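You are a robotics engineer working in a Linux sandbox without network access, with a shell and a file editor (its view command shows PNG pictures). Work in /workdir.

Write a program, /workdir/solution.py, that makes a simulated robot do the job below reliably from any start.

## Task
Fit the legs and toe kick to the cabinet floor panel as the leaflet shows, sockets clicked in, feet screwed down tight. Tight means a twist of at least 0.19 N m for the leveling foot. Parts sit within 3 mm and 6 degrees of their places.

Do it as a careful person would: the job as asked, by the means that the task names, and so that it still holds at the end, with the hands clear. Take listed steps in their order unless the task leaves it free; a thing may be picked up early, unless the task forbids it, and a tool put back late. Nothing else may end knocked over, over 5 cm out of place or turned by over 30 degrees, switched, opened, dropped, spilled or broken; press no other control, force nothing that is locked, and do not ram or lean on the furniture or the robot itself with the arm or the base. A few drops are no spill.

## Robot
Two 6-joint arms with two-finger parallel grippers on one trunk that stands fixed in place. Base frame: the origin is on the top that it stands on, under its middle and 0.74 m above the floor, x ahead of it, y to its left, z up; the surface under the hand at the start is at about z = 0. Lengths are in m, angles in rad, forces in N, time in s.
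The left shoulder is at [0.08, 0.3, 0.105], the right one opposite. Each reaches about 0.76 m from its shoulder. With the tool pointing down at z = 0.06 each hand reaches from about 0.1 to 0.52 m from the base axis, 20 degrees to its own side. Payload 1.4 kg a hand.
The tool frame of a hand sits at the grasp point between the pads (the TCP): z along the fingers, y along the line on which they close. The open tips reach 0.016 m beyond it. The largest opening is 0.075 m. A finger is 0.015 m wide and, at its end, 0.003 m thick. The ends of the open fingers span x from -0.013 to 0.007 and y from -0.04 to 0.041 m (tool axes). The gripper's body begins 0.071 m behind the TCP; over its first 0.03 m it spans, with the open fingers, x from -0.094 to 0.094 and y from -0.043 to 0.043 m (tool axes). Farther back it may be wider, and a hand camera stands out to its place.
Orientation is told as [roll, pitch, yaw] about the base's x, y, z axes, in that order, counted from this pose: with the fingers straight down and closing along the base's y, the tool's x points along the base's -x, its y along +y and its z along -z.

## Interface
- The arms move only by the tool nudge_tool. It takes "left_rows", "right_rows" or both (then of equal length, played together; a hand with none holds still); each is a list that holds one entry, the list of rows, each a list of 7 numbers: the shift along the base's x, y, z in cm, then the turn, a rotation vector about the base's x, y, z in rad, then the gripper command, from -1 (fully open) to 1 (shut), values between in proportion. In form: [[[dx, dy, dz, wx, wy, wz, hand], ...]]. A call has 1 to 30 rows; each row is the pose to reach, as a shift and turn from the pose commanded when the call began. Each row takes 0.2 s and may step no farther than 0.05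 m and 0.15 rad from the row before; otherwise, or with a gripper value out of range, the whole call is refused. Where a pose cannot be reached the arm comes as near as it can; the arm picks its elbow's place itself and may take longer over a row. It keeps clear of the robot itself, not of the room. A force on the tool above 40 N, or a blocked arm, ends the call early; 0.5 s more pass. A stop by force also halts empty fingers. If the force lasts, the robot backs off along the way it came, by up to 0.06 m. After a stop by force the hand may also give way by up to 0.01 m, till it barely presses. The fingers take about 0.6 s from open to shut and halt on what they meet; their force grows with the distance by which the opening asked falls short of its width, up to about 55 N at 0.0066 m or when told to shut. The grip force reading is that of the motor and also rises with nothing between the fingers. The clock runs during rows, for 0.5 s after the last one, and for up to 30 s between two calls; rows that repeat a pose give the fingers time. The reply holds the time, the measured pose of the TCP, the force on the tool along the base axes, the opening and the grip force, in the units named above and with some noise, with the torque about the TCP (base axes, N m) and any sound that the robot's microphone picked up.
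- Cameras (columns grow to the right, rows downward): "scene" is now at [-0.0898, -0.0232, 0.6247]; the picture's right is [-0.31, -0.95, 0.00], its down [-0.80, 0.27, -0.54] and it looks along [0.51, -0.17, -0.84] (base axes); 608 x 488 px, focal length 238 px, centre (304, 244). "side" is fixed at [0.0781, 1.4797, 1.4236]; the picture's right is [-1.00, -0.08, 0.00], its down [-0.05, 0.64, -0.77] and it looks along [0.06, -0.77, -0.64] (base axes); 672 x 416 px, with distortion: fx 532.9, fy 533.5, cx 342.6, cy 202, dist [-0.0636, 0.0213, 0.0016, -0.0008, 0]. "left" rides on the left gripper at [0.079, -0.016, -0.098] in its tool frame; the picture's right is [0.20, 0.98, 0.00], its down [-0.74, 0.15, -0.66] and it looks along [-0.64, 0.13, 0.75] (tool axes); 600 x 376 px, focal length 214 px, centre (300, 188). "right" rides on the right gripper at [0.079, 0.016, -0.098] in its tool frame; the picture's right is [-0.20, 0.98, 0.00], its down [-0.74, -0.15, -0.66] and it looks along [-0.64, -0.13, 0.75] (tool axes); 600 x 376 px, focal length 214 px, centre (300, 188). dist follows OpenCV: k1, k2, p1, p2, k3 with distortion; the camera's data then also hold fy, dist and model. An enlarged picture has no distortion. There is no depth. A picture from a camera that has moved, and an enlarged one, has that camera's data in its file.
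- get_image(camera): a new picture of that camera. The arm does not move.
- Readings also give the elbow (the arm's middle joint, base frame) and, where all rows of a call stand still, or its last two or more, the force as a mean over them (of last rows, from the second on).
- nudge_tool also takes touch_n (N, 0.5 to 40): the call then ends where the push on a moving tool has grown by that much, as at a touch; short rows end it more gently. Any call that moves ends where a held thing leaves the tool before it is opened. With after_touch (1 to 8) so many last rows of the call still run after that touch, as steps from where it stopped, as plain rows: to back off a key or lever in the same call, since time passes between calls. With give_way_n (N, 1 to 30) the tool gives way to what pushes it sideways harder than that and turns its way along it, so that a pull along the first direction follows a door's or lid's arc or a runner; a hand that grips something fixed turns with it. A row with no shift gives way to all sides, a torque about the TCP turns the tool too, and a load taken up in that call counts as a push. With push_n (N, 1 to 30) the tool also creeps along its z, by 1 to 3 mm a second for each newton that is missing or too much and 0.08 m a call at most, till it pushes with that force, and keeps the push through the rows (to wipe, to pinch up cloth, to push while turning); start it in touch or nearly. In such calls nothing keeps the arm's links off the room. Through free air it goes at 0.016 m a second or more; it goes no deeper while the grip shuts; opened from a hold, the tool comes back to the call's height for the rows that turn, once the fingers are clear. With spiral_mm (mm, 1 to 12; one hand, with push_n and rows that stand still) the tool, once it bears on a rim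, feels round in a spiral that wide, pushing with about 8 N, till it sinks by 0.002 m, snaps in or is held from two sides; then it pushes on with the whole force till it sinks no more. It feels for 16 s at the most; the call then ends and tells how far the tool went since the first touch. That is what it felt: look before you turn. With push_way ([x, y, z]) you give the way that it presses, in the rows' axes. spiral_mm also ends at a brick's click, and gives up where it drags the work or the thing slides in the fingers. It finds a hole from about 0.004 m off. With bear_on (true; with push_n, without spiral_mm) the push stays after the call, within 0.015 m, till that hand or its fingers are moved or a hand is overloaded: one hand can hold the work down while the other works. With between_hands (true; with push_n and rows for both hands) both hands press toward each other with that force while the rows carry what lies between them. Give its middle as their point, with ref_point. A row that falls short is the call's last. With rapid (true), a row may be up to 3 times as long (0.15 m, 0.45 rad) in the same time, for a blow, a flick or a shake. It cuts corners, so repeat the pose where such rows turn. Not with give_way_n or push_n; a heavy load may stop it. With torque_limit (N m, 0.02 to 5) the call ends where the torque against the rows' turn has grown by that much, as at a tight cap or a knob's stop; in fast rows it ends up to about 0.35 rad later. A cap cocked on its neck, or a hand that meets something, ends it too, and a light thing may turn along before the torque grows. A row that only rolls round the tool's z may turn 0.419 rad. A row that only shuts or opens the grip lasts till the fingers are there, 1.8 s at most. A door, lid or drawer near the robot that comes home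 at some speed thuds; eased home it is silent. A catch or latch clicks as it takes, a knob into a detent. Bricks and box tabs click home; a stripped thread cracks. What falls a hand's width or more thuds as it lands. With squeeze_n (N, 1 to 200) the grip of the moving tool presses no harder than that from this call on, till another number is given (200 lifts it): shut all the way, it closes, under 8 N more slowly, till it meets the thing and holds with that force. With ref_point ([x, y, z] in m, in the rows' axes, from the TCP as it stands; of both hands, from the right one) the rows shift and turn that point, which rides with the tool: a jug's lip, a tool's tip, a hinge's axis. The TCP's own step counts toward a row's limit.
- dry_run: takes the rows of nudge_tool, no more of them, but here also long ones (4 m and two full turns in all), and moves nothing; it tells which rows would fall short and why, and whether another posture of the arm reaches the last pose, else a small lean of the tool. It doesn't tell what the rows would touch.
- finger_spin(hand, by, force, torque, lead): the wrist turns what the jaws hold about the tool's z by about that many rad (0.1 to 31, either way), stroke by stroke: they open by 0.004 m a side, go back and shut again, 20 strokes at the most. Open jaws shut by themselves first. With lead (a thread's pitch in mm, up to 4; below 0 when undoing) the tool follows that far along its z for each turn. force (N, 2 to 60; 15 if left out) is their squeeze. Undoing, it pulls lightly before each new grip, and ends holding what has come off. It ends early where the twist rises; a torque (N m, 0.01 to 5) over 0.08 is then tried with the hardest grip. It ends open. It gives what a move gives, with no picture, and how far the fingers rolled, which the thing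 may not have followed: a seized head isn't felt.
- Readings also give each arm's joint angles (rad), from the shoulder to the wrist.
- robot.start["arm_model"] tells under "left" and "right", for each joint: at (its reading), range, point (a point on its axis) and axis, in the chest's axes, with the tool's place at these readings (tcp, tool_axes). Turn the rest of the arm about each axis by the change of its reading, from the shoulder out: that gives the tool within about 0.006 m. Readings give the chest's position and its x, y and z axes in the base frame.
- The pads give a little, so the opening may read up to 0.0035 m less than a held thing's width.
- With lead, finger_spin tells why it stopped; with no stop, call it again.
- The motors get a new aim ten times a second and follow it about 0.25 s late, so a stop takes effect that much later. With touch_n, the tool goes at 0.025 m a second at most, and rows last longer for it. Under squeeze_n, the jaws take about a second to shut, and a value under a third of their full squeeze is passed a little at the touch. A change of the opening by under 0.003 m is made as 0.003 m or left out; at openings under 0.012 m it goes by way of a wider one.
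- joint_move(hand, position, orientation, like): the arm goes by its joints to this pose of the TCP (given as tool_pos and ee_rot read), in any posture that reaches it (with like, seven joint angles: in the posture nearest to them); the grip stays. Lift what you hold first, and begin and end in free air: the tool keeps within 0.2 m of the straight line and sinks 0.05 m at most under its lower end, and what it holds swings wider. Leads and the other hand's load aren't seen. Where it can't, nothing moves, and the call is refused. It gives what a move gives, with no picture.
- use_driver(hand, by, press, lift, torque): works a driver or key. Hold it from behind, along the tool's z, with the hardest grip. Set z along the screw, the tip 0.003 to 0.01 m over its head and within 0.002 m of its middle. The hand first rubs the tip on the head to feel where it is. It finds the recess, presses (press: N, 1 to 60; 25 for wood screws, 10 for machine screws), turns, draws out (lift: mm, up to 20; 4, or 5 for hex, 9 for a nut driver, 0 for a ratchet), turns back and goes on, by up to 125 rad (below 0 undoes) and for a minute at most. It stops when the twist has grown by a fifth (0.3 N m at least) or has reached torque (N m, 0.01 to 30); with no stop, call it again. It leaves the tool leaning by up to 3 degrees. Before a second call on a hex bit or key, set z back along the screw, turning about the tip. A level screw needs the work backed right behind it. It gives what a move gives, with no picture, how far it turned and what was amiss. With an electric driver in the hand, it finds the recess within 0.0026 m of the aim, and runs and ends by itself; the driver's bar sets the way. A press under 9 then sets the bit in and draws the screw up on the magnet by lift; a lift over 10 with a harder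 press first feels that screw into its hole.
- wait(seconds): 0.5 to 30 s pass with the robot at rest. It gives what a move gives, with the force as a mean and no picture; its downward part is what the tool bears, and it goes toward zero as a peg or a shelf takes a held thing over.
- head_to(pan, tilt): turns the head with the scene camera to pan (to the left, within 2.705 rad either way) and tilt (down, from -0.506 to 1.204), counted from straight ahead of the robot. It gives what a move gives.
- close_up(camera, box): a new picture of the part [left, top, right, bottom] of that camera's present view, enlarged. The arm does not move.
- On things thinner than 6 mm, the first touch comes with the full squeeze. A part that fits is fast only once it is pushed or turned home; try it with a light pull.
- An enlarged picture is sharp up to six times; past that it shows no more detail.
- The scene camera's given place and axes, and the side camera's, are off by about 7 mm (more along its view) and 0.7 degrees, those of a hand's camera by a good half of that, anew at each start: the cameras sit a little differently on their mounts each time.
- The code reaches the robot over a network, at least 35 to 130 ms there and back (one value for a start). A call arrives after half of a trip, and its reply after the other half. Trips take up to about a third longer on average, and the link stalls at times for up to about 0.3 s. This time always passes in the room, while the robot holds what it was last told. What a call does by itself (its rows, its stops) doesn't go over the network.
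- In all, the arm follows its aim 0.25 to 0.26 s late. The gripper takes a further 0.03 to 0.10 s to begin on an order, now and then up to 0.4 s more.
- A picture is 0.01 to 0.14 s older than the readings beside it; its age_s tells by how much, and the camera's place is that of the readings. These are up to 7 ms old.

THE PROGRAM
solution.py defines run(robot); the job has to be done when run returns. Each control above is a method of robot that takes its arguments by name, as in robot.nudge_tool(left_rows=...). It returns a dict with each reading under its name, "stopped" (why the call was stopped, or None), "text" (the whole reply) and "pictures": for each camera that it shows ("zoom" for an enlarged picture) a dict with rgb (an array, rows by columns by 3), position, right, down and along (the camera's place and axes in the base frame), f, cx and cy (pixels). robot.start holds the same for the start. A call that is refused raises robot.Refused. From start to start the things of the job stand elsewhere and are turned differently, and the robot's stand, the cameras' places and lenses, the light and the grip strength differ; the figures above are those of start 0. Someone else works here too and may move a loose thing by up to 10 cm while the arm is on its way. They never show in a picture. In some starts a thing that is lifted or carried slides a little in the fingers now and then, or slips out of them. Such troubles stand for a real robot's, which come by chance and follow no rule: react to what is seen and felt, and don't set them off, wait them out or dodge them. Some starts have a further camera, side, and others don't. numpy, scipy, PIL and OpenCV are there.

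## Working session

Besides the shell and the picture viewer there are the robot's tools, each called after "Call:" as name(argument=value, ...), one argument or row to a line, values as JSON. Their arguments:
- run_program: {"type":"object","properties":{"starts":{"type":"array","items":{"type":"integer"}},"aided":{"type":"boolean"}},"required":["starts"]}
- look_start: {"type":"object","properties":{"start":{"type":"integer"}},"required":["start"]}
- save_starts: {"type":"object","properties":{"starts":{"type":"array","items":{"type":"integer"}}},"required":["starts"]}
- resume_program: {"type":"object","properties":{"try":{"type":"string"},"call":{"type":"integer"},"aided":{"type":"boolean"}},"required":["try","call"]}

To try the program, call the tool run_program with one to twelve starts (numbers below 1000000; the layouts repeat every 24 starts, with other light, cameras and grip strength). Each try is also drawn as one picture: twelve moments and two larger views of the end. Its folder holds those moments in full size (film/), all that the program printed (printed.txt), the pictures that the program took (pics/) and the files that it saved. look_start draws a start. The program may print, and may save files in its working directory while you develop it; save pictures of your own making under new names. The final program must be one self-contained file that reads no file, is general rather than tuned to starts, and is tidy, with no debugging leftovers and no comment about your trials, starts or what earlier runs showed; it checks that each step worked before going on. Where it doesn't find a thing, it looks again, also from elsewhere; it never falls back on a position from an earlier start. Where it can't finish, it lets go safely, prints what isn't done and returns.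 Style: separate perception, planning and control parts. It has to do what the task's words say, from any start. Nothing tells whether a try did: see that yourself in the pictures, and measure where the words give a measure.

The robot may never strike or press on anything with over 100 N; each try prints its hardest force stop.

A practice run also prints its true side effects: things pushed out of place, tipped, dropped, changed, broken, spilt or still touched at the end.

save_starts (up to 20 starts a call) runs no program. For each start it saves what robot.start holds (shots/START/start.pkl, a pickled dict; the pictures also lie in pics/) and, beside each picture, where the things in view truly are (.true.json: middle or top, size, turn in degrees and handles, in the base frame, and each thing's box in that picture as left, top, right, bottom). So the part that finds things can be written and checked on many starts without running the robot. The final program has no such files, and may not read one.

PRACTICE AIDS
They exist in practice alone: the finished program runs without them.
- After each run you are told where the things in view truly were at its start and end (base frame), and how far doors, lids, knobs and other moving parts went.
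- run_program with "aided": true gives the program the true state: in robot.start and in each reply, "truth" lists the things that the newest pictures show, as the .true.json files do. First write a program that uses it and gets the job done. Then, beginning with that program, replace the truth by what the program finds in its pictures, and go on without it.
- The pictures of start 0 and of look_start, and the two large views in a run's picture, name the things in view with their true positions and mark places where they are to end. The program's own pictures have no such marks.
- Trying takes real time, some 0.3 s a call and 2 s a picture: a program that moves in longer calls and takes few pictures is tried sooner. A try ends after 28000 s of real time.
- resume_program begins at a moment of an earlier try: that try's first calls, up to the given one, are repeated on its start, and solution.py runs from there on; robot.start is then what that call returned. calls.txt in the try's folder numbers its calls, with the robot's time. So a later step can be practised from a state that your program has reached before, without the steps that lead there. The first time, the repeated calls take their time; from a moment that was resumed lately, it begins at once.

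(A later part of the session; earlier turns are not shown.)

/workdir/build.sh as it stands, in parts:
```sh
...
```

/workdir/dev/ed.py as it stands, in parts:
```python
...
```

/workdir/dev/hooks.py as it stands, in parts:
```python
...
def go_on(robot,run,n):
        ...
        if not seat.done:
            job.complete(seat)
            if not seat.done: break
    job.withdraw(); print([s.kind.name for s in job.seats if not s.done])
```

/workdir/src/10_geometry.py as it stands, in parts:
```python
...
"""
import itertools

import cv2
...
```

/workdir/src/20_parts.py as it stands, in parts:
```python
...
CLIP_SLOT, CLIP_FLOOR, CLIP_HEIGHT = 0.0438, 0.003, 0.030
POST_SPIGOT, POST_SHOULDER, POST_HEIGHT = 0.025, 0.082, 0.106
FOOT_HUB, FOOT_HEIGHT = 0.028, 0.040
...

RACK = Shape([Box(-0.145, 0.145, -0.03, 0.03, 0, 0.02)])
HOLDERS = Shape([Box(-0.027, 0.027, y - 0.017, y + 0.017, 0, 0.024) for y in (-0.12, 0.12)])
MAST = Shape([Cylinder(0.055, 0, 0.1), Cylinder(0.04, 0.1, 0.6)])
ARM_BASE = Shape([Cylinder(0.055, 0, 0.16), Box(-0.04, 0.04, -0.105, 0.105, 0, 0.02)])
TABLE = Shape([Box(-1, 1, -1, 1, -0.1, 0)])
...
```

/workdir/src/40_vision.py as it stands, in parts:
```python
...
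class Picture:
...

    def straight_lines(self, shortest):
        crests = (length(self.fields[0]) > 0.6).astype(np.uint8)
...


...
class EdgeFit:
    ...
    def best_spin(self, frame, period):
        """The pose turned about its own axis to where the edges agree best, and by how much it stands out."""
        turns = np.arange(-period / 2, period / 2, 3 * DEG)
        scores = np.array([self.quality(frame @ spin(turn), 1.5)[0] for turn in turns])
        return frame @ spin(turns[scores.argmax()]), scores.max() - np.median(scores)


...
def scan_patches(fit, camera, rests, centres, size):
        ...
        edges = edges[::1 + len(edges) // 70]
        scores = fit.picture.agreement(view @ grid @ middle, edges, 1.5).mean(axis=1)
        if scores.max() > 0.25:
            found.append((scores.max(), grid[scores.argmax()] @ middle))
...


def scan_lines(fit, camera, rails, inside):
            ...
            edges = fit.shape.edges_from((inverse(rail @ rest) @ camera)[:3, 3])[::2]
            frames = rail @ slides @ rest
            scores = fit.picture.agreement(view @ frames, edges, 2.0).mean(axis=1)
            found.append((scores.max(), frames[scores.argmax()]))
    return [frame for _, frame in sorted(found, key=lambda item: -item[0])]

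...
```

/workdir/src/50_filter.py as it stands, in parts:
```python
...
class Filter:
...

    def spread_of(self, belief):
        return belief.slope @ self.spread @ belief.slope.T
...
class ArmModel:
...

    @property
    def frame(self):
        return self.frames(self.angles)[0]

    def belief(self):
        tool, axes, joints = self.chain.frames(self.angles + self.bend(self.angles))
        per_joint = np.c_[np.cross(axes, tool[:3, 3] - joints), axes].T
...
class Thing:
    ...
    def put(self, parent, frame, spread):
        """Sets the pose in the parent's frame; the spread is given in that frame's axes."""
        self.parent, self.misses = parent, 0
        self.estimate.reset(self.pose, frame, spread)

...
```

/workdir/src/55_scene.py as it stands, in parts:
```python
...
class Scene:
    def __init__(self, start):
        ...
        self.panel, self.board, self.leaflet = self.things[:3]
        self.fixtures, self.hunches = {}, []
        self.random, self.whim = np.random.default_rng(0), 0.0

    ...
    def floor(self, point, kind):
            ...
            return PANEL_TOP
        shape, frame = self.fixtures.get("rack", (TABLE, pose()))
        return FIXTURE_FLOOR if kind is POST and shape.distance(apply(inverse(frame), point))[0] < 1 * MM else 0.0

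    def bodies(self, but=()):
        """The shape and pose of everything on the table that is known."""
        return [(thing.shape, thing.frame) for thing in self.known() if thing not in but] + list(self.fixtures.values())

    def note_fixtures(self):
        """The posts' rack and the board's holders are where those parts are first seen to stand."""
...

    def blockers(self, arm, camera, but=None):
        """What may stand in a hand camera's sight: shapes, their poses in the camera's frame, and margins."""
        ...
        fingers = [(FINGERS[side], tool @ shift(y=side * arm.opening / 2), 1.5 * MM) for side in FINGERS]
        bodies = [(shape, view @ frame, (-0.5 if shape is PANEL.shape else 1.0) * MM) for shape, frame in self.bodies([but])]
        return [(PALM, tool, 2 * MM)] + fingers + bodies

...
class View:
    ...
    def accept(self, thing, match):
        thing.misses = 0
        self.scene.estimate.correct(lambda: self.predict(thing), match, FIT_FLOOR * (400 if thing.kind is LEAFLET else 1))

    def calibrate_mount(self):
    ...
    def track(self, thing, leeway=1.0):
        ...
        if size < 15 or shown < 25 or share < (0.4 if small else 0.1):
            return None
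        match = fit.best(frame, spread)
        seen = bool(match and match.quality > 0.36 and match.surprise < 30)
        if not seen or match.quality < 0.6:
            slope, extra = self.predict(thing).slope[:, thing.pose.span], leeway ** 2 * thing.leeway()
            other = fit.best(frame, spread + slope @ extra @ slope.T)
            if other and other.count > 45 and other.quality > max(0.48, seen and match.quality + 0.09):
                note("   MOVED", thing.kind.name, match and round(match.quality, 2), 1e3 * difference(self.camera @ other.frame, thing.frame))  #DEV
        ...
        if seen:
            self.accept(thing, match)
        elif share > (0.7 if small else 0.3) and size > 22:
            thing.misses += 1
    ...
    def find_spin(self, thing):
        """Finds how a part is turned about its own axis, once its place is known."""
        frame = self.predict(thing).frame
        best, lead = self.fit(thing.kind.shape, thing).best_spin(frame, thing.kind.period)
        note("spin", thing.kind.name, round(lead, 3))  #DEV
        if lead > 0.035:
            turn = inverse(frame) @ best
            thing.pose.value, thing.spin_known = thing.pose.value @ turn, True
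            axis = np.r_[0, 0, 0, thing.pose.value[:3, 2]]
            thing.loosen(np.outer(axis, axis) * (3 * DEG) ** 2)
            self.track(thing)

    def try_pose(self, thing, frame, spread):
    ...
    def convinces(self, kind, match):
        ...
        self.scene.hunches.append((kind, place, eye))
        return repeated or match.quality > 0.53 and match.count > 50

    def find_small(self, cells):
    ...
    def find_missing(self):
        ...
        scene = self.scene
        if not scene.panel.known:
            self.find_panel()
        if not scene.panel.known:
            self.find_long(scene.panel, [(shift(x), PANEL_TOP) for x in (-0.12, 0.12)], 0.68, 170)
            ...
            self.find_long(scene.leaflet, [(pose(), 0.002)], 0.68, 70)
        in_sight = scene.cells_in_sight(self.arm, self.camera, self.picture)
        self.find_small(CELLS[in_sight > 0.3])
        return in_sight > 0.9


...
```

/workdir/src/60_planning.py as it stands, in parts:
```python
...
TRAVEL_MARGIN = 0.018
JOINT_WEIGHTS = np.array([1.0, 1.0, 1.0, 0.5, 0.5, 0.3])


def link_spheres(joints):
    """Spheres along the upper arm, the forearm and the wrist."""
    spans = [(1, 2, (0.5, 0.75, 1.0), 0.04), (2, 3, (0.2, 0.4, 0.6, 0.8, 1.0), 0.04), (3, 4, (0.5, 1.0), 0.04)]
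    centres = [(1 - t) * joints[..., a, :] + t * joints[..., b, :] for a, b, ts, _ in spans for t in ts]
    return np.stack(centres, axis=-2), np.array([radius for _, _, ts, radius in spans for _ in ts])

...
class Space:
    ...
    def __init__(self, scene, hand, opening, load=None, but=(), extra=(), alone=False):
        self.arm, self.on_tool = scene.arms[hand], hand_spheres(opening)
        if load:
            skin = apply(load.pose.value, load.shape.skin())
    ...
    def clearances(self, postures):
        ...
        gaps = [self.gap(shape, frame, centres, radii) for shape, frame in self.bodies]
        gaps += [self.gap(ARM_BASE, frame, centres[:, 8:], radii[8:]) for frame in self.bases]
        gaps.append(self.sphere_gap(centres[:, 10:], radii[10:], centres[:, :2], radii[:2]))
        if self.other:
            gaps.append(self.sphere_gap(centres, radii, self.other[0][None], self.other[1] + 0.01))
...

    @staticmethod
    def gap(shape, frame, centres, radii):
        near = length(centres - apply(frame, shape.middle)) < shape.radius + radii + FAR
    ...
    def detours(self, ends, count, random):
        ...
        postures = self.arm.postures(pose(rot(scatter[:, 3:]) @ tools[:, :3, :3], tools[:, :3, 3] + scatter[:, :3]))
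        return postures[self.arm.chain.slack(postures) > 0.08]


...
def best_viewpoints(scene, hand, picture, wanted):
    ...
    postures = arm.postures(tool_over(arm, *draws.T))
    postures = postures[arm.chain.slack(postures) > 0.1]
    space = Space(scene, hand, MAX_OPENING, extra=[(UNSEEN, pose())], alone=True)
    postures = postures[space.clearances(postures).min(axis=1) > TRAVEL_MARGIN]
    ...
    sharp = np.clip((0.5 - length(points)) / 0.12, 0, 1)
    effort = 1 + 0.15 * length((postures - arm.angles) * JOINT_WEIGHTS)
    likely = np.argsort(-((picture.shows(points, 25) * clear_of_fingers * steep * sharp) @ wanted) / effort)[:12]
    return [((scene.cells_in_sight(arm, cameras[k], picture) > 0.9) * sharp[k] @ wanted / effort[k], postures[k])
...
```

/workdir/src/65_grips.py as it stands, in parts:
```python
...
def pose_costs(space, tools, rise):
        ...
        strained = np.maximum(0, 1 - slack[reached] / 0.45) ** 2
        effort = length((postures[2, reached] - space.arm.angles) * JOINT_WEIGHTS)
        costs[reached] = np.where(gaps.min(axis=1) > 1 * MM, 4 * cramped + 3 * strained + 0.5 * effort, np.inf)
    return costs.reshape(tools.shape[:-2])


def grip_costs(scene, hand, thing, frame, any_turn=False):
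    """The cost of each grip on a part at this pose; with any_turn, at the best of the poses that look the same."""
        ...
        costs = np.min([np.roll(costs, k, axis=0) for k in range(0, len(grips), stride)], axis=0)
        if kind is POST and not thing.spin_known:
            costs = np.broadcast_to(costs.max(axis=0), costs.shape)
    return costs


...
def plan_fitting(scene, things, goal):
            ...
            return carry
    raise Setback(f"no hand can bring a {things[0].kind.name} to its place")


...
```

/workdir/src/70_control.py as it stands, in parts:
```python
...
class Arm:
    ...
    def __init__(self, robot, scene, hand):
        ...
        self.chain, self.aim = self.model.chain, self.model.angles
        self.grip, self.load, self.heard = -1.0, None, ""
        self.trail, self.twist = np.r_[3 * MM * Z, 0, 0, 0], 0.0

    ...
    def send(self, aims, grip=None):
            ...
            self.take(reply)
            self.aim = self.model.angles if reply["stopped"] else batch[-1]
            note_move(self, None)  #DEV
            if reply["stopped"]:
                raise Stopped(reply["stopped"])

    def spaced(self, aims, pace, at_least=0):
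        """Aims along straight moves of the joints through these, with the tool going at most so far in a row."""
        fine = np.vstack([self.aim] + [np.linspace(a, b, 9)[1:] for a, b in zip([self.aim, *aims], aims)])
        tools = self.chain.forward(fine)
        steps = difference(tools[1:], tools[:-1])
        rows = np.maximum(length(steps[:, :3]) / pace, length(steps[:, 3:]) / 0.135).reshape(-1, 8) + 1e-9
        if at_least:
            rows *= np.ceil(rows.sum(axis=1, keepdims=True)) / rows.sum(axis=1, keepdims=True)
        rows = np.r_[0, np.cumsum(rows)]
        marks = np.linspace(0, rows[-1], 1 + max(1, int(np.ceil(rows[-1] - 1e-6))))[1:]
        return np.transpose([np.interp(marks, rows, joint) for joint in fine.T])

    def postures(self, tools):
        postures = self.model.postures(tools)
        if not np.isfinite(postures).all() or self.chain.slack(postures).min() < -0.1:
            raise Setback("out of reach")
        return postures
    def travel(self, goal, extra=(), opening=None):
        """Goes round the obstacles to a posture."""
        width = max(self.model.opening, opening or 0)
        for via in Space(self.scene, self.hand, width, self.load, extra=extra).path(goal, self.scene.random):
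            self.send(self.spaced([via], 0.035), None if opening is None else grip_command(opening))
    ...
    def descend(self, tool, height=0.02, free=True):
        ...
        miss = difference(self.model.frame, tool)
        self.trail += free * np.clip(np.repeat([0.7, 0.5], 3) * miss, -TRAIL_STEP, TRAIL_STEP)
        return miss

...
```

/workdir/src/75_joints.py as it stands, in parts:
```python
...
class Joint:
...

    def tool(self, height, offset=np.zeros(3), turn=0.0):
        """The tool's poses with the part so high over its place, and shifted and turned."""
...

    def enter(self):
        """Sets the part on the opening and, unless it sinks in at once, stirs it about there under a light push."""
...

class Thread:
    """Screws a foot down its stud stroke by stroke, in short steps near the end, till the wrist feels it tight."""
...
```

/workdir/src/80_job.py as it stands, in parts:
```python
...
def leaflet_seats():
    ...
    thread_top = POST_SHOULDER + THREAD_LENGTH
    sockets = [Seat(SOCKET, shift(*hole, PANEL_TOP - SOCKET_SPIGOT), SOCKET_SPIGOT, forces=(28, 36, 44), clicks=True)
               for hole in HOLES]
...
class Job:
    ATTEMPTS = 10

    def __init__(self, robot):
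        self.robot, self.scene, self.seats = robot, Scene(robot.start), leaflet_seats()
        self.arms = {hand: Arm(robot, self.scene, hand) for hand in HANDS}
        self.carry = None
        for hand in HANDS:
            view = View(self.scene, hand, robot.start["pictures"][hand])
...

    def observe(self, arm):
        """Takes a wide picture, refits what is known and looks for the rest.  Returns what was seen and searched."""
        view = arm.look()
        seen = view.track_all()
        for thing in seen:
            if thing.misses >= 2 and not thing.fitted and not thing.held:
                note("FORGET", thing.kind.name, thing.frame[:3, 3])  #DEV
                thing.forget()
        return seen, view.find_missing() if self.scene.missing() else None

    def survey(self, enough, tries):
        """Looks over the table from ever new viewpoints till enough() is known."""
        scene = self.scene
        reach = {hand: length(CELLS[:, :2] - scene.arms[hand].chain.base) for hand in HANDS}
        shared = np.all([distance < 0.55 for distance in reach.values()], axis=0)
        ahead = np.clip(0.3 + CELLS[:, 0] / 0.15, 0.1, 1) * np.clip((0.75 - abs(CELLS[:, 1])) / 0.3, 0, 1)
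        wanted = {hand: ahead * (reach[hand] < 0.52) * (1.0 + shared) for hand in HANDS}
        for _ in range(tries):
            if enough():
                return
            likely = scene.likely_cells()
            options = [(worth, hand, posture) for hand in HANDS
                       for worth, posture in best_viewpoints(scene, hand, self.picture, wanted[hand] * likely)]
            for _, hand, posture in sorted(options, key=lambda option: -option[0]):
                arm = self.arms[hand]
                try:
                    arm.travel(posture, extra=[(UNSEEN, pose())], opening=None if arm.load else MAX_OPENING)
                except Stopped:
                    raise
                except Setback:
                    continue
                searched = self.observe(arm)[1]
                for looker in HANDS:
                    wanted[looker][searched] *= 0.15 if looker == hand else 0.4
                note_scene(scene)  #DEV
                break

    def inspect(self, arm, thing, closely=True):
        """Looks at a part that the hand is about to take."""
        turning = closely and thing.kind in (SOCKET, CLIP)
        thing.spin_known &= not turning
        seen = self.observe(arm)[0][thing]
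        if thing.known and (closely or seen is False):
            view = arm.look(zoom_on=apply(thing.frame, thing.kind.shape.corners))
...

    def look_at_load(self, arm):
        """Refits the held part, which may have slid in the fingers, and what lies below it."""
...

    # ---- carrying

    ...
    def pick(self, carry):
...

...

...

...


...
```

```bash
cd /workdir/dev; cat > sc2.py <<'E'
import sys,re,pickle; sys.path.insert(0,'..')
from solution import *
from scipy.optimize import least_squares
np.set_printoptions(precision=3,suppress=True,linewidth=170)
(T,q,J,base),(To,qo,Jo,bo)=pickle.load(open('sc.pk','rb'))
hs=hand_spheres(0.075)
def cyl(P,r,top): 
    s=np.hypot(P[...,0],P[...,1])-r; e=P[...,2]-top
    return np.hypot(np.maximum(s,0),np.maximum(e,0))+np.minimum(np.maximum(s,e),0)
def seg(P,a,b):
    d=(b-a)[:,None]; t=np.clip(((P-a[:,None])*d).sum(-1)/(d*d).sum(-1),0,1)[...,None]; return length(P-a[:,None]-t*d)
def box(P,lo,hi):
    b=np.maximum(np.array(lo)-P,P-np.array(hi)); return length(np.maximum(b,0))+np.minimum(b.max(-1),0)
def model(p,T,J,base,parts=False):
    S=p[10:].reshape(-1,4); S=np.vstack([S,S*(1,-1,1,1)])
    P=apply(T,S[:,:3]); r=S[:,3]; Q=P-base[:,None]
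    g=[cyl(Q,p[0],p[1])-r, box(Q,(-p[2],-p[3],-1),(p[2],p[3],p[4]))-r, seg(P,J[:,1],J[:,2])-p[5]-r, cyl(P,p[6],p[7])-r,cyl(P,p[8],p[9])-r]
    G=np.stack([a.min(1) for a in g],1)
    return G if parts else G.min(1)
p0=np.r_[0.05,0.15,0.045,0.1,0.02,0.04,0.05,0.05,0.02,0.5, np.array([(0,0.04,0.016,0.005),(-0.007,0.049,-0.052,0.015),(-0.06,0.049,-0.052,0.015),(0.083,0.014,-0.105,0.02),(-0.044,0.0,-0.15,0.036),(-0.07,0.03,-0.087,0.023)]).ravel()]
near=np.argsort(model(p0,To,Jo,bo))[:3000]
def res(p): return np.r_[model(p,T,J,base),2*np.minimum(model(p,To[near],Jo[near],bo[near]),0),0.05*(p-p0)]*1e3
r=least_squares(res,p0,loss='soft_l1',f_scale=3,x_scale=0.01,max_nfev=60); p=r.x
print(p[:10]); print(p[10:].reshape(-1,4))
G=model(p,T,J,base,True)
for k in range(5):
    s=G.argmin(1)==k
    if s.any(): print(k,s.sum(),np.percentile(G[s,k],[0,5,25,50,75,95,99,100]))
print(np.percentile(model(p,To,Jo,bo),[0,.1,1,5]))
E
python sc2.py
```

```text
[0.07  0.181 0.064 0.122 0.099 0.072 0.074 0.113 0.033 0.5  ]
[[-0.002  0.038 -0.013 -0.015]
 [ 0.002  0.059 -0.064 -0.02 ]
 [-0.069  0.058 -0.061 -0.018]
 [ 0.093  0.011 -0.123 -0.024]
 [-0.029  0.022 -0.118 -0.024]
 [-0.105  0.022 -0.11  -0.021]]
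0 53 [-0.014 -0.008 -0.002  0.001  0.005  0.019  0.021  0.022]
1 185 [-0.025 -0.008 -0.002  0.001  0.005  0.015  0.023  0.03 ]
2 565 [-0.023 -0.012 -0.002  0.001  0.004  0.016  0.023  0.027]
3 212 [-0.018 -0.008 -0.003  0.002  0.006  0.017  0.024  0.036]
4 156 [-0.014 -0.009 -0.001  0.003  0.01   0.02   0.027  0.029]
[-0.015 -0.008 -0.001  0.008]
```

```bash
cd /workdir/dev; cat > sc3.py <<'E'
import sys,re,pickle; sys.path.insert(0,'..')
from solution import *
np.set_printoptions(precision=3,suppress=True,linewidth=170)
(T,q,J,base),(To,qo,Jo,bo)=pickle.load(open('sc.pk','rb'))
hs=hand_spheres(0.075)
def G(T,J,base,r,top,bx,by,bz,ua):
    AB=Shape([Cylinder(r,0,top),Box(-bx,bx,-by,by,-0.1,bz)])
    P=apply(T,hs[:,:3]); gb=AB.distance(P-base[:,None])-hs[:,3]; gm=MAST.distance(P)-hs[:,3]
    lc,lr=link_spheres(J); up=np.stack([(1-t)*J[:,1]+t*J[:,2] for t in (0.1,0.3,0.5,0.75)],1)
    gl=length(P[:,:,None]-up[:,None])-hs[:,3,None]-ua
    return np.c_[gb.min(1),gm.min(1),gl.min((1,2)),(MAST.distance(lc)-lr).min(1)].min(1)
for a in [(0.055,0.16,0.04,0.105,0.02,0.04),(0.055,0.16,0.04,0.105,0.02,0.05),(0.055,0.16,0.04,0.105,0.02,0.055),(0.062,0.16,0.045,0.11,0.03,0.055),(0.062,0.16,0.05,0.11,0.05,0.055),(0.066,0.16,0.05,0.11,0.03,0.058),(0.07,0.17,0.055,0.115,0.035,0.06)]:
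    g=G(T,J,base,*a); go=G(To,Jo,bo,*a)
    print(a,'boundary>0: %.3f >5mm %.3f'%((g>0).mean(),(g>0.005).mean()),'median %.3f'%np.median(g),'ok rejected %.3f'%(go<0).mean())
E
python sc3.py
```

```text
(0.055, 0.16, 0.04, 0.105, 0.02, 0.04) boundary>0: 0.364 >5mm 0.237 median -0.006 ok rejected 0.088
(0.055, 0.16, 0.04, 0.105, 0.02, 0.05) boundary>0: 0.327 >5mm 0.213 median -0.007 ok rejected 0.094
(0.055, 0.16, 0.04, 0.105, 0.02, 0.055) boundary>0: 0.275 >5mm 0.162 median -0.009 ok rejected 0.099
(0.062, 0.16, 0.045, 0.11, 0.03, 0.055) boundary>0: 0.188 >5mm 0.078 median -0.012 ok rejected 0.107
(0.062, 0.16, 0.05, 0.11, 0.05, 0.055) boundary>0: 0.135 >5mm 0.047 median -0.013 ok rejected 0.112
(0.066, 0.16, 0.05, 0.11, 0.03, 0.058) boundary>0: 0.107 >5mm 0.035 median -0.015 ok rejected 0.117
(0.07, 0.17, 0.055, 0.115, 0.035, 0.06) boundary>0: 0.050 >5mm 0.013 median -0.018 ok rejected 0.132
```

```bash
cd /workdir; cat dev/replay.py | head -40; for r in 2 5; do grep "track" runs/033_start$r/out.txt | python3 -c "
import sys,re,numpy as np,collections
D=collections.defaultdict(list)
for l in sys.stdin:
    m=re.search(r'track (.*?) q ([\d.-]+) n (\d+) s ([\d.]+) d ([\d.]+).*?(True|False)',l)
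    if m: D[m[1]].append([float(m[2]),float(m[4]),m[6]=='True'])
for k,v in D.items():
    v=np.array(v); print(k,len(v),'q',np.percentile(v[:,0],[5,50,95]).round(2),'s',np.percentile(v[:,1],[50,90,99]).round(1),'unseen',(v[:,2]==0).sum())
"; done
```

```text
# replays the survey pictures of a run through the present perception
import sys,glob
from ld import *
exec(''.join(open(f).read() for f in sorted(glob.glob('/workdir/src/*.py'))+['/workdir/dev/hooks.py']))
def replay(run,upto=10**9,verbose=True):
    L=load(run); st=L[0][3]; sc=Scene(st); DEVS.out=sys.stdout if verbose else open('/dev/null','w')
    for h in HANDS: View(sc,h,st['pictures'][h]).calibrate_mount()
    for n,name,kw,r,dt in L[1:]:
        DEVS.n=n; DEVS.truth=r.get('truth') or DEVS.truth
        if n>upto or not sc.missing(): break
        if name=='get_image':
            h=kw['camera']; v=View(sc,h,r['pictures'][h]); v.track_all(); v.find_missing()
    return sc
if __name__=='__main__': replay(sys.argv[1],int(sys.argv[2]))
leg socket 77 q [0.6  0.76 0.83] s [1.6 4.2 8. ] unseen 0
toe kick board 35 q [0.67 0.81 0.93] s [ 1.7  6.  13. ] unseen 0
kick board clip 63 q [0.34 0.74 0.82] s [ 1.7  6.5 12.4] unseen 5
floor panel 34 q [0.71 0.81 0.92] s [ 3.4  6.6 13.2] unseen 0
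leaflet 6 q [0.68 0.83 0.87] s [3.3 7.  7.5] unseen 0
leg post 29 q [0.45 0.69 0.76] s [2.4 6.6 7.9] unseen 0
leveling foot 6 q [0.4  0.61 0.72] s [1.6 4.3 6. ] unseen 0
kick board clip 60 q [0.3  0.7  0.81] s [ 1.9  8.7 21.4] unseen 4
floor panel 99 q [0.75 0.85 0.91] s [ 2.6  7.1 26.6] unseen 1
leg socket 151 q [0.54 0.72 0.83] s [ 1.4  4.9 21.6] unseen 0
toe kick board 98 q [0.68 0.8  0.9 ] s [ 2.3 10.7 20.4] unseen 0
leaflet 3 q [0.68 0.86 0.88] s [ 3.3 20.9 24.9] unseen 0
leg post 142 q [0.49 0.62 0.74] s [ 2.   6.3 16.5] unseen 0
leveling foot 45 q [0.5  0.59 0.73] s [1.1 4.9 8.5] unseen 0
```

```bash
cd /workdir; cp -r src src_bak_1; python - <<'E'
import sys; sys.path.insert(0,'dev')
from ed import *
rep('10','import itertools\n','import contextlib\nimport itertools\nimport re\n')
rep('20','POST_SPIGOT, POST_SHOULDER, POST_HEIGHT','POST_SPIGOT, POST_SHOULDER, POST_HEIGHT',
'''RACK = Shape([Box(-0.145, 0.145, -0.03, 0.03, 0, 0.02)])
HOLDERS = Shape([Box(-0.027, 0.027, y - 0.017, y + 0.017, 0, 0.024) for y in (-0.12, 0.12)])
''','''STANDS = {POST: Shape([Cylinder(0.044, -FIXTURE_FLOOR, 0.016)]),
          BOARD: Shape([Box(-0.027, 0.027, y - 0.03, y + 0.03, -FIXTURE_FLOOR, 0.02) for y in (-0.12, 0.12)])}
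''','ARM_BASE = Shape([Cylinder(0.055, 0, 0.16), Box(-0.04, 0.04, -0.105, 0.105, 0, 0.02)])',
'ARM_BASE = Shape([Cylinder(0.066, -0.1, 0.16), Box(-0.05, 0.05, -0.11, 0.11, -0.1, 0.03)])')
rep('40','''    def straight_lines(self''','''    def orange_at(self, points):
        red, green, _ = self.sample(self.smooth, self.pixels(points)[None])[0].T
        return (red - green) / (red + green + 10)

    def straight_lines(self''',
'''            frames = rail @ slides @ rest
            scores = fit.picture.agreement(view @ frames, edges, 2.0).mean(axis=1)
            found.append((scores.max(), frames[scores.argmax()]))
''','''            if len(edges):
                frames = rail @ slides @ rest
                scores = fit.picture.agreement(view @ frames, edges, 2.0).mean(axis=1)
                found.append((scores.max(), frames[scores.argmax()]))
''','''        scores = fit.picture.agreement(view @ grid @ middle, edges, 1.5).mean(axis=1)
''','''        scores = fit.picture.agreement(view @ grid @ middle, edges, 1.5).mean(axis=1)
''',
'''        """The pose turned about its own axis to where the edges agree best, and by how much it stands out."""
        turns = np.arange(-period / 2, period / 2, 3 * DEG)
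        scores = np.array([self.quality(frame @ spin(turn), 1.5)[0] for turn in turns])
        return frame @ spin(turns[scores.argmax()]), scores.max() - np.median(scores)
''','''        """The turn about the pose's own axis at which the edges agree best, if it stands out."""
        turns = np.arange(-period / 2, period / 2, 3 * DEG)
        scores = np.array([self.quality(frame @ spin(turn), 1.5)[0] for turn in turns])
        return turns[scores.argmax()] if scores.max() - np.median(scores) > 0.035 else None

    def slot_spin(self, frame):
        """The turn that puts a clip's slot where the picture is orange outside the ring, if it stands out."""
        slot = np.vstack([solid.edges()[:, :3] for solid in CLIP.shape.solids[2:]])
        slot += 0.15 * (slot.mean(axis=0) - slot)
        least = 0.68 * np.median(self.picture.orange_at(apply(frame, ring(0.0225, 0.022))))
        turns, back, scores = np.arange(-180, 180, 4) * DEG, inverse(frame), []
        for points in apply(frame @ spin(turns), slot):
            telling = self.unblocked(points) & ~CLIP.probe.hides(back[:3, 3], apply(back, 2 * points), 1 * MM)
            scores.append(np.mean(telling * np.where(self.picture.orange_at(points) > least, 1, -1)))
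        best = np.argmax(scores)
        rival = np.max(scores, where=abs(wrapped(turns - turns[best])) > 50 * DEG, initial=0)
        self.scores = np.round([scores[best], rival], 2)  #DEV
        return turns[best] if scores[best] > 0.15 + rival else None
''')
rep('50','''    def spread_of(self, belief):''','''    def save(self):
        return [unknown.value for unknown in self.unknowns], self.spread.copy()

    def restore(self, saved):
        self.spread = saved[1].copy()
        for unknown, value in zip(self.unknowns, saved[0]):
            unknown.value = value

    def spread_of(self, belief):''',
'''        self.parent, self.misses = parent, 0
''','''        self.parent, self.misses, self.in_stand = parent, 0, False
''')
rep('55','''        self.fixtures, self.hunches = {}, []
''','''        self.calibrated, self.empty_stands, self.hunches = False, [], []
        self.viewpoints, self.refusals = ({hand: [] for hand in HANDS} for _ in range(2))
''','''        shape, frame = self.fixtures.get("rack", (TABLE, pose()))
        return FIXTURE_FLOOR if kind is POST and shape.distance(apply(inverse(frame), point))[0] < 1 * MM else 0.0
''','''        return FIXTURE_FLOOR if kind in STANDS else 0.0
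''','''        return [(thing.shape, thing.frame) for thing in self.known() if thing not in but] + list(self.fixtures.values())
''','''        stands = [(STANDS[thing.kind], thing.frame) for thing in self.known() if thing.in_stand] + self.empty_stands
        return [(thing.shape, thing.frame) for thing in self.known() if thing not in but] + stands
''','''        bodies = [(shape, view @ frame, (-0.5 if shape is PANEL.shape else 1.0) * MM) for shape, frame in self.bodies([but])]
''','''        margins = {PANEL.shape: -0.5 * MM, STANDS[POST]: -6 * MM, STANDS[BOARD]: -4 * MM}
        bodies = [(shape, view @ frame, margins.get(shape, 1 * MM)) for shape, frame in self.bodies([but])]
''','''        thing.misses = 0
        self.scene.estimate.correct(lambda: self.predict(thing), match, FIT_FLOOR * (400 if thing.kind is LEAFLET else 1))
''','''        """Takes a match into the filter; a distant or poor one counts for less."""
        thing.misses = 0
        doubt = max(1, length(match.frame[:3, 3]) / 0.22) * (20 if thing.kind is LEAFLET else 1 if match.quality > 0.5 else 4)
        self.scene.estimate.correct(lambda: self.predict(thing), match, doubt ** 2 * FIT_FLOOR)
''','''        seen = bool(match and match.quality > 0.36 and match.surprise < 30)
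''','''        seen = bool(match and match.quality > (0.36 if small else 0.5) and match.surprise < 30)
''','''other.quality > max(0.48, seen and match.quality + 0.09):''','''other.quality > max(0.48 if small else 0.58, seen and match.quality + 0.09):''',
'''        frame = self.predict(thing).frame
        best, lead = self.fit(thing.kind.shape, thing).best_spin(frame, thing.kind.period)
        note("spin", thing.kind.name, round(lead, 3))  #DEV
        if lead > 0.035:
            turn = inverse(frame) @ best
            thing.pose.value, thing.spin_known = thing.pose.value @ turn, True
            axis = np.r_[0, 0, 0, thing.pose.value[:3, 2]]
            thing.loosen(np.outer(axis, axis) * (3 * DEG) ** 2)
            self.track(thing)
''','''        frame, fit = self.predict(thing).frame, self.fit(thing.kind.shape, thing)
        turn = fit.slot_spin(frame) if thing.kind is CLIP else fit.best_spin(frame, thing.kind.period)
        note("spin", thing.kind.name, turn and round(turn / DEG), getattr(fit, "scores", ""))  #DEV
        if turn is not None and (abs(turn) > 7 * DEG or not thing.spin_known):
            thing.pose.value, thing.spin_known = thing.pose.value @ spin(turn), True
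            axis = np.r_[0, 0, 0, thing.pose.value[:3, 2]]
            thing.loosen(np.outer(axis, axis) * (5 * DEG) ** 2)
            self.track(thing)
''','''        self.accept(thing, match)
        note_fit("FOUND"''','''        thing.in_stand = thing.kind in STANDS and abs(frame[2, 3] - FIXTURE_FLOOR) < 1 * MM
        self.accept(thing, match)
        note_fit("FOUND"''',
'''        return repeated or match.quality > 0.53 and match.count > 50
''','''        return repeated or match.quality > 0.53 and match.count > 50 and length(place - eye) < 0.43
''','''        if not scene.panel.known:
            self.find_long(scene.panel, [(shift(x), PANEL_TOP) for x in (-0.12, 0.12)], 0.68, 170)
''','''        in_sight = scene.cells_in_sight(self.arm, self.camera, self.picture)
        if not scene.calibrated:
            return in_sight > 0.9
''','''        in_sight = scene.cells_in_sight(self.arm, self.camera, self.picture)
        self.find_small(CELLS[in_sight > 0.3])
        return in_sight > 0.9
''','''        self.find_small(CELLS[in_sight > 0.3])
        return scene.cells_in_sight(self.arm, self.camera, self.picture) > 0.9
''')
cut('55','    def note_fixtures(self):','    def blockers(self','')
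rep('60','''        gaps += [self.gap(ARM_BASE, frame, centres[:, 8:], radii[8:]) for frame in self.bases]
        gaps.append(self.sphere_gap(centres[:, 10:], radii[10:], centres[:, :2], radii[:2]))
''','''        gaps.append(self.own_gap(centres, radii))
''','''    @staticmethod
    def gap(''','''    def own_gap(self, centres, radii):
        """The gap from the hand to the arms' bases and to its upper arm, which the robot keeps wide."""
        gaps = [self.gap(ARM_BASE, frame, centres[:, WRIST:], radii[WRIST:]) for frame in self.bases]
        return np.min(gaps + [self.sphere_gap(centres[:, WRIST + 2:], radii[WRIST + 2:], centres[:, :3], [0.058] * 3)], axis=0)

    @staticmethod
    def gap(''','''    spans = [(1, 2, (0.5, 0.75, 1.0), 0.04),''','''    spans = [(1, 2, (0.15, 0.4, 0.7, 1.0), 0.04),''',
'''JOINT_WEIGHTS = np.array([1.0, 1.0, 1.0, 0.5, 0.5, 0.3])
''','''JOINT_WEIGHTS = np.array([1.0, 1.0, 1.0, 0.5, 0.5, 0.3])
WRIST = 9


def remoteness(postures, others):
    """How far each posture is from the nearest of the others."""
    return np.min(length((postures[:, None] - np.reshape(others, (-1, 6))) * JOINT_WEIGHTS), axis=1, initial=np.inf)
''','''    """Spheres along the upper arm, the forearm and the wrist."""''','''    """Spheres along the upper arm, the forearm and, from the index WRIST on, the wrist."""''',
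'''    effort = 1 + 0.15 * length((postures - arm.angles) * JOINT_WEIGHTS)
''','''    effort = (1 + 0.15 * remoteness(postures, arm.angles)) / np.clip(remoteness(postures, scene.viewpoints[hand]), 0.1, 0.6)
''','''    postures = postures[arm.chain.slack(postures) > 0.1]
    space''','''    postures = postures[(arm.chain.slack(postures) > 0.1) & (remoteness(postures, scene.refusals[hand]) > 0.2)]
    space''','''        self.arm, self.on_tool = scene.arms[hand], hand_spheres(opening)
''','''        self.arm, self.on_tool, self.refusals = scene.arms[hand], hand_spheres(opening), scene.refusals[hand]
''','''        return postures[self.arm.chain.slack(postures) > 0.08]
''','''        return postures[(self.arm.chain.slack(postures) > 0.08) & (remoteness(postures, self.refusals) > 0.2)]
''')
rep('65','''        effort = length((postures[2, reached] - space.arm.angles) * JOINT_WEIGHTS)
        costs[reached] = np.where(gaps.min(axis=1) > 1 * MM, 4 * cramped + 3 * strained + 0.5 * effort, np.inf)
''','''        pushing = arm_spheres(space.arm, space.arm.postures(raised(flat[reached], -0.03)), space.on_tool)
        barred = 1.0 * (space.own_gap(*pushing) < 0) + 3.0 * (remoteness(postures[1, reached], space.refusals) < 0.25)
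        effort = remoteness(postures[2, reached], space.arm.angles)
        costs[reached] = np.where(gaps.min(axis=1) > 1 * MM, 4 * cramped + 3 * strained + 3 * barred + 0.5 * effort, np.inf)
''','''def grip_costs(scene, hand, thing, frame, any_turn=False):''','''def is_hidden(space, tools, point):
    """For each tool pose, whether something stands between the hand's camera and the point."""
    eyes = (tools @ space.arm.mount.value)[..., None, :3, 3]
    line = (point + np.linspace(0.1, 0.8, 12)[:, None] * (eyes - point)).reshape(-1, 12, 3)
    gaps = [space.gap(shape, frame, line, np.zeros(12)) for shape, frame in space.bodies]
    return (np.min(gaps, axis=0) < 4 * MM).reshape(tools.shape[:-2])


def grip_costs(scene, hand, thing, frame, any_turn=False):''',
'''        if kind is POST and not thing.spin_known:
            costs = np.broadcast_to(costs.max(axis=0), costs.shape)
    return costs
''','''        return costs if thing.spin_known or kind is CLIP else np.broadcast_to(costs.max(axis=0), costs.shape)
    return costs + 2.5 * is_hidden(space, raised(frame @ grips, kind.rise), apply(frame, kind.shape.middle)[0])
''')
rep('70','''        self.grip, self.load, self.heard = -1.0, None, ""
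''','''        self.grip, self.load, self.heard, self.adrift = -1.0, None, "", False
''','''            self.aim = self.model.angles if reply["stopped"] else batch[-1]
            note_move(self, None)  #DEV
            if reply["stopped"]:
                raise Stopped(reply["stopped"])
''','''            note_move(self, None)  #DEV
            short = re.search(r"out of reach.*?\\(row (\\d+): (.*?);", reply["text"])
            if reply["stopped"]:
                self.aim, self.adrift = self.model.angles, True
                raise Stopped(reply["stopped"])
            if short:
                self.aim, self.adrift = np.vstack([self.aim, batch])[int(short[1]) - 1:][:2].mean(axis=0), True
                self.scene.refusals[self.hand].append(self.model.angles)
                raise Stopped(short[2])
            self.aim = batch[-1]

    def anchor(self):
        """Rows count from the pose last commanded, which a stop leaves unknown: this commands one outright."""
        angles, tool = self.model.angles, self.chain.forward(self.model.angles)
        orientation = Rotation.from_matrix(tool[:3, :3] @ TOOL_DOWN).as_euler("xyz")
        self.take(self.robot.joint_move(hand=self.hand, position=tool[:3, 3].tolist(), orientation=orientation.tolist(),
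                                        like=np.insert(angles, 2, 0.0).tolist()))
        self.aim, self.adrift = angles, False
        note_move(self, "ANCHOR")  #DEV
''','''        width = max(self.model.opening, opening or 0)
''','''        if self.adrift:
            self.anchor()
        width = max(self.model.opening, opening or 0)
''','''        self.trail += free * np.clip(np.repeat([0.7, 0.5], 3) * miss, -TRAIL_STEP, TRAIL_STEP)
''','''        learnt = free * np.clip(np.repeat([0.7, 0.5], 3) * miss, -TRAIL_STEP, TRAIL_STEP)
        self.trail = np.clip(self.trail + learnt, -2 * TRAIL_STEP, 2 * TRAIL_STEP)
''')
cut('75','    @property\n    def is_in(self):','    def tool(self','''    @property
    def sunk(self):
        note("   at", 1e3 * difference(self.part.frame, raised(self.home, self.seat.depth)))  #DEV
        return self.seat.depth - self.height

''')
cut('75','    def enter(self):','class Thread:','''    def stir(self, offset, force):
        self.arm.send(self.arm.pushing(self.tool(self.height - 1 * MM, offset, self.WAG), force, self.STIR))
        self.arm.scene.panel.loosen(4 * JOLT)

    def enter(self, aside):
        """Sets the part on the opening and, unless it sinks in at once, stirs it about there under a light push."""
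        arm = self.arm
        arm.descend(self.tool(self.seat.depth - 2.5 * MM, aside), 0.022, free=False)
        arm.send(arm.pushing(self.tool(self.height - np.array([0, 1, 2, 2]) * MM, self.offset), np.array([3, 5, 5, 5])))
        arm.scene.panel.loosen(JOLT)
        if self.sunk < 3.8 * MM:
            self.stir(aside, 5.0)
        return self.sunk > 2.4 * MM

    def press(self, force):
        arm, offset = self.arm, self.offset
        arm.heard = ""
        with contextlib.suppress(Stopped):
            arm.send(arm.pushing(self.tool(np.linspace(self.height, 0, 6), offset), 4.0))
            arm.send(arm.pushing(self.tool(np.zeros(8), offset), force * np.array([2, 4, 6, 7, 8, 8, 8, 8]) / 8))
            arm.send(arm.pushing(self.tool(np.zeros(3), offset), force * np.array([3, 2, 1]) / 4))
        arm.send(arm.postures(self.tool(np.zeros(2), offset)))
        note("   pushed", force, 1e3 * difference(self.part.frame, self.home), arm.heard)  #DEV

    def push_home(self):
        """Pushes the part ever harder, as long as it is in its opening.  Returns whether it went home."""
        for force in self.seat.forces:
            self.press(force)
            if "snap" in self.arm.heard if self.seat.clicks else self.height < 2.5 * MM:
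                return True
            self.look()
            if length(self.offset) > 3 * MM or self.sunk < 2 * MM:
                break
            if self.height < 1.3 * MM and lean(self.part.frame) < 3 * DEG:
                return True
            self.stir(np.zeros(3), 6.0)
        return False

    def make(self):
        for attempt in range(5):
            self.rehearse()
            if self.enter(attempt * 0.35 * MM * (spin(2.4 * attempt) @ np.r_[X, 0])[:3]) and self.push_home():
                return
            self.arm.rise(self.sunk + 0.012)
            if self.arm.adrift:
                self.arm.anchor()
            self.look()
        raise Setback(f"the {self.part.kind.name} doesn't go in")


''')
rep('80','forces=(28, 36, 44)','forces=(28, 33, 37)')
cut('80','    def observe(self, arm):','    def look_at_load','''    def observe(self, arm):
        """Takes a wide picture, refits what is known and looks for the rest.  Returns what was seen."""
        scene, view = self.scene, arm.look()
        seen = view.track_all()
        for thing in seen:
            if thing.misses >= 2 and thing is scene.panel and any(seat.part for seat in self.seats):
                thing.loosen(9 * thing.leeway())
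            elif thing.misses >= 2 and not thing.fitted and not thing.held:
                note("FORGET", thing.kind.name, thing.frame[:3, 3])  #DEV
                thing.forget()
        if scene.missing():
            self.unsearched[view.find_missing()] *= 0.2
        return seen

    def look_over(self, wanted):
        """Takes the hand that can see the most of the cells that it is wanted for to a viewpoint, and observes."""
        options = [(worth, hand, posture) for hand, cells in wanted.items()
                   for worth, posture in best_viewpoints(self.scene, hand, self.picture, cells)]
        for _, hand, posture in sorted(options, key=lambda option: -option[0])[:6]:
            arm = self.arms[hand]
            self.scene.viewpoints[hand] = self.scene.viewpoints[hand][-5:] + [posture]
            with contextlib.suppress(Setback):
                arm.travel(posture, extra=[(UNSEEN, pose())], opening=None if arm.load else MAX_OPENING)
                return self.observe(arm)
            arm.get_clear()
        raise Setback("no hand gets to a viewpoint")

    def survey(self, enough, tries):
        """Looks over the table from ever new viewpoints till enough() is known."""
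        reach = {hand: length(CELLS[:, :2] - self.scene.arms[hand].chain.base) for hand in HANDS}
        shared = np.all([distance < 0.55 for distance in reach.values()], axis=0)
        ahead = np.clip(0.3 + CELLS[:, 0] / 0.15, 0.1, 1) * np.clip((0.75 - abs(CELLS[:, 1])) / 0.3, 0, 1)
        self.unsearched[:] = 1.0
        for _ in range(tries):
            if enough():
                return
            wanted = ahead * (1.0 + shared) * self.unsearched * self.scene.likely_cells()
            self.look_over({hand: wanted * (reach[hand] < 0.55) for hand in HANDS})
            note_scene(self.scene)  #DEV

    def calibrate(self):
        """Finds the panel and has each hand look at it from several sides, which tells the errors of both arms."""
        panel, untaught = self.scene.panel, self.scene.estimate.save()
        self.survey(lambda: panel.known, 12)
        seen = []
        for hand in 3 * HANDS:
            if panel.known:
                on_panel = PANEL.shape.distance(apply(inverse(panel.frame), CELLS)) < 0.02
                seen.append(self.look_over({hand: 1.0 * on_panel}).get(panel))
        note("calibrated", seen)  #DEV
        self.scene.calibrated = seen.count(True) >= 4 and seen.count(False) <= 1
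        if not self.scene.calibrated:
            panel.forget()
            self.scene.estimate.restore(untaught)
            raise Setback("the panel can't be found")

    def inspect(self, arm, thing, closely=True):
        """Looks at a part that the hand is about to take."""
        seen = self.observe(arm).get(thing, False)
        if thing.known and (closely or seen is False):
            view = arm.look(zoom_on=apply(thing.frame, thing.kind.shape.corners))
            seen = view.track(thing) or seen
            if seen and thing.kind in (SOCKET, CLIP):
                view.find_spin(thing)
        if seen is False and not thing.fitted:
            thing.forget()
            raise Setback(f"the {thing.kind.name} is not where it was")
        if thing.kind is CLIP and not thing.spin_known:
            raise Setback(f"the picture doesn't tell how the {thing.kind.name} is turned")

''')
cut('80','        seen = self.observe(arm)[0][thing]\n        corners','    # ---- carrying','''        wide = self.observe(arm)
        corners = apply(thing.frame, thing.shape.corners)
        view = arm.look(zoom_on=np.vstack([corners, corners - 0.03 * Z]))
        if (view.track_all()[thing] or wide[thing]) is False and not view.track(thing, leeway=2.5):
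            raise Setback(f"the {thing.kind.name} doesn't sit in the fingers as it did")
        if not thing.spin_known:
            view.find_spin(thing)
        if not thing.spin_known:
            raise Setback(f"the picture doesn't tell how the {thing.kind.name} is turned")
        if wide.get(self.scene.panel) is False:
            raise Setback("the panel is not where it was")

''')
rep('80','''        self.carry = None
        for hand in HANDS:''','''        self.carry, self.unsearched = None, np.ones(len(CELLS))
        for hand in HANDS:''',
'''        thing.put(arm.model, centred(''','''        if thing.in_stand:
            self.scene.empty_stands.append((STANDS[kind], thing.frame))
        thing.put(arm.model, centred(''',
'''        joint = Joint(arm, seat, turn, lambda: self.look_at_load(arm))
        joint.enter()
        joint.push_home()
''','''        Joint(arm, seat, turn, lambda: self.look_at_load(arm)).make()
''','''        self.observe(arm)
        off = difference(thing.pose.value, place)
        note("FITTED", thing.kind.name, 1e3 * off)  #DEV
        if length(off[:3]) > 2.5 * MM or length(off[3:5]) > 4 * DEG:
''','''        self.observe(arm)
        if thing.kind is CLIP:
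            self.inspect(arm, thing)
        off = difference(thing.pose.value, place)
        note("FITTED", thing.kind.name, 1e3 * off)  #DEV
        if not seat.clicks and (length(off[:3]) > 2.5 * MM or length(off[3:5]) > 4 * DEG or thing.kind is CLIP and abs(off[5]) > 3.5 * DEG):
''','''            carry = plan_fitting(scene, in_the_way or scene.loose(seat.kind), goal)
''','''            carry = plan_fitting(scene, in_the_way or scene.loose(seat.kind), goal)
            if carry is None:
                for thing in scene.loose(seat.kind):
                    thing.forget()
                raise Setback(f"no hand can bring a {seat.kind.name} to its place")
''')
rep('65','''    raise Setback(f"no hand can bring a {things[0].kind.name} to its place")
''','''    return None
''')
cut('80','    def complete(self, seat):','    def withdraw(self):','''    def persist(self, step, attempts=10):
        """Tries a step till it works, ever more ready to try it another way.  Returns whether it did."""
        for attempt in range(attempts):
            try:
                if attempt:
                    self.recover(put_down=attempt % 3 == 0)
                self.scene.whim = 0.5 * attempt
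                checkpoint(self)  #DEV
                step()
                return True
            except (Setback, self.robot.Refused, ArithmeticError, LookupError, TypeError, ValueError, cv2.error) as setback:
                note("SETBACK", setback, "" if isinstance(setback, Setback) else __import__("traceback").format_exc())  #DEV
                print(f"Setback: {str(setback)[:90]}")
        return False

    def complete(self, seat):
        if seat.part is None:
            self.fit(seat)
        if seat.kind is FOOT:
            self.screw_down(seat)
        seat.done = True

    def assemble(self):
        if not self.persist(self.calibrate, 4):
            return
        self.persist(lambda: self.survey(lambda: not self.scene.missing(), 14), 3)
        for seat in self.seats:
            if not self.persist(lambda: self.complete(seat)):
                return

''')
cut('80','        for _ in range(3):\n            try:\n                self.recover(put_down=True)','def centred','''        self.recover(put_down=True)
        if self.carry and not self.carry.final:
            self.set_down(self.arms[self.carry.hand], self.carry.goal)
        for arm in self.arms.values():
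            self.park(arm)


''')
rep('80','    job.withdraw()\n','    job.persist(job.withdraw, 4)\n','    ATTEMPTS = 10\n\n','')
rep('/workdir/dev/hooks.py','''            job.complete(seat)
            if not seat.done: break
    job.withdraw();''','''            if not job.persist(lambda: job.complete(seat)): break
    job.persist(job.withdraw,4);''')
E
./build.sh
```

```text
2220 solution.py
```

```bash
cd /workdir; cat dev/mock.py; ls shots | tr '\n' ' '; ls shots/2; cat tab.py
```

```text
# planning-only rehearsal on the saved starts
import sys,glob,json,pickle
from ld import *
exec(''.join(open(f).read() for f in sorted(glob.glob('/workdir/src/*.py'))+['/workdir/dev/hooks.py']))
def checkpoint(*a,**k): pass
def note_move(*a): pass
class FakeView:
    def __init__(s,sc): s.sc=sc
    def track_all(s): return {t:True for t in s.sc.things}
    def track(s,t): return True
    def find_spin(s,t): t.spin_known=True
class FR:
    def __init__(s,st): s.start=st
STAT=dict(rows=0,calls=0)
def follow(self,postures,pace=0.035,grips=None,**o):
    aims=self.aims_along(postures,pace); T=self.chain.forward(np.vstack([self.aim,aims])); d=difference(T[1:],T[:-1])
    assert length(d[:,:3]).max()<.05 and length(d[:,3:]).max()<.15,(length(d[:,:3]).max(),length(d[:,3:]).max())
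    STAT['rows']+=len(aims); STAT['calls']+=1
    self.aim=aims[-1]; self.model.angles=postures[-1]
    if grips is not None: self.model.opening=(1-grips)/2*.075
def set_grip(self,c,**o):
    near=min((t for t in self.scene.known() if t.kind.width),key=lambda t:length(apply(t.frame,t.kind.grip_height*Z)[0]-self.model.frame[:3,3]))
    self.model.opening=near.kind.width if c>.99 else (1-c)/2*.075
Arm.follow=follow; Arm.set_grip=set_grip; Arm.look=lambda s,zoom_on=None: FakeView(s.scene)
def push_home(self,arm,seat,turn):
    thing,panel=arm.load,self.scene.panel
    arm.move(panel.frame@seat.on_panel@turn@inverse(thing.pose.value))
    self.let_go(arm,panel,seat.on_panel@turn,np.zeros((6,6))); thing.fitted,seat.part=True,thing
Job.push_home=push_home
def make(s):
    st=pickle.load(open(f'/workdir/shots/{s}/start.pkl','rb')); job=Job(FR(st)); sc=job.scene; th={}
    for f in glob.glob(f'/workdir/shots/{s}/pics/*.true.json'):
        for t in json.load(open(f))['things']: th[(t['name'],tuple(t['centre']))]=t
    post0=min(k[1] for k in th if k[0]=='leg post')
    for t in th.values():
        k={'cabinet floor panel':PANEL,'base floor':PANEL,'cabinet base leaflet':LEAFLET}.get(t['name']) or next((k for k in KINDS if k.name==t['name']),None)
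        b=next((x for x in sc.missing() if x.kind is k),None)
        if b is None: continue
        b.put(None,shift(*t['centre'])@spin((t['yaw']+90)*DEG)@shift(*-k.shape.middle),np.zeros((6,6))); b.spin_known=True
    if not sc.panel.known: sc.panel.put(None,shift(post0[0]+.09,post0[1]+.255),np.zeros((6,6)))
    if not sc.leaflet.known: sc.leaflet.put(None,sc.panel.frame@shift(.19),np.zeros((6,6)))
    sc.note_fixtures(); return job
if __name__=='__main__':
  for s in map(int,sys.argv[2:]):
    DEVS.out=sys.stdout if sys.argv[1]=='v' else open('/tmp/mock.txt','w')
    job=make(s); t=time.time(); STAT.update(rows=0,calls=0); miss=[t.kind.name for t in job.scene.missing()]
    try: job.assemble(); res='ok'
    except Setback as e: res='SETBACK '+str(e)
    DEVS.out.flush(); print(s,miss,res,sum(x.part is not None for st in job.steps for x in st),STAT,'%.0fs'%(time.time()-t))
0 1 10 11 12 13 14 15 16 17 18 19 2 20 21 22 23 3 4 5 6 7 8 9 pics
start.pkl
import pickle, json, glob, numpy as np
for s in range(24):
    d=pickle.load(open(f'shots/{s}/start.pkl','rb'))
    p=d['pictures']['scene']
    print(s,'scene',p['position'],p['along'],p['f'],'dist' in p,'head',d.get('head pan, tilt'),'f hand',d['pictures']['left']['f'],d['pictures']['right']['f'], d['pictures']['left']['rgb'].shape, 'dist' in d['pictures']['left'], 'side' in d['pictures'])
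    print('   L',d['left_tool_pos'],'R',d['right_tool_pos'], d['chest position'], d['arm_model']['left']['point'][0],d['arm_model']['right']['point'][0])
    th={}
    for f in glob.glob(f'shots/{s}/pics/*.true.json'):
        for t in json.load(open(f))['things']:
            th[(t['name'],tuple(t['centre']))]=t
    for n in sorted(set(k[0] for k in th)):
        if n in('screw box',): continue
        print('     ',n,[(k[1][0],k[1][1],k[1][2],int(th[k]['yaw'])) for k in sorted(th) if k[0]==n])
```

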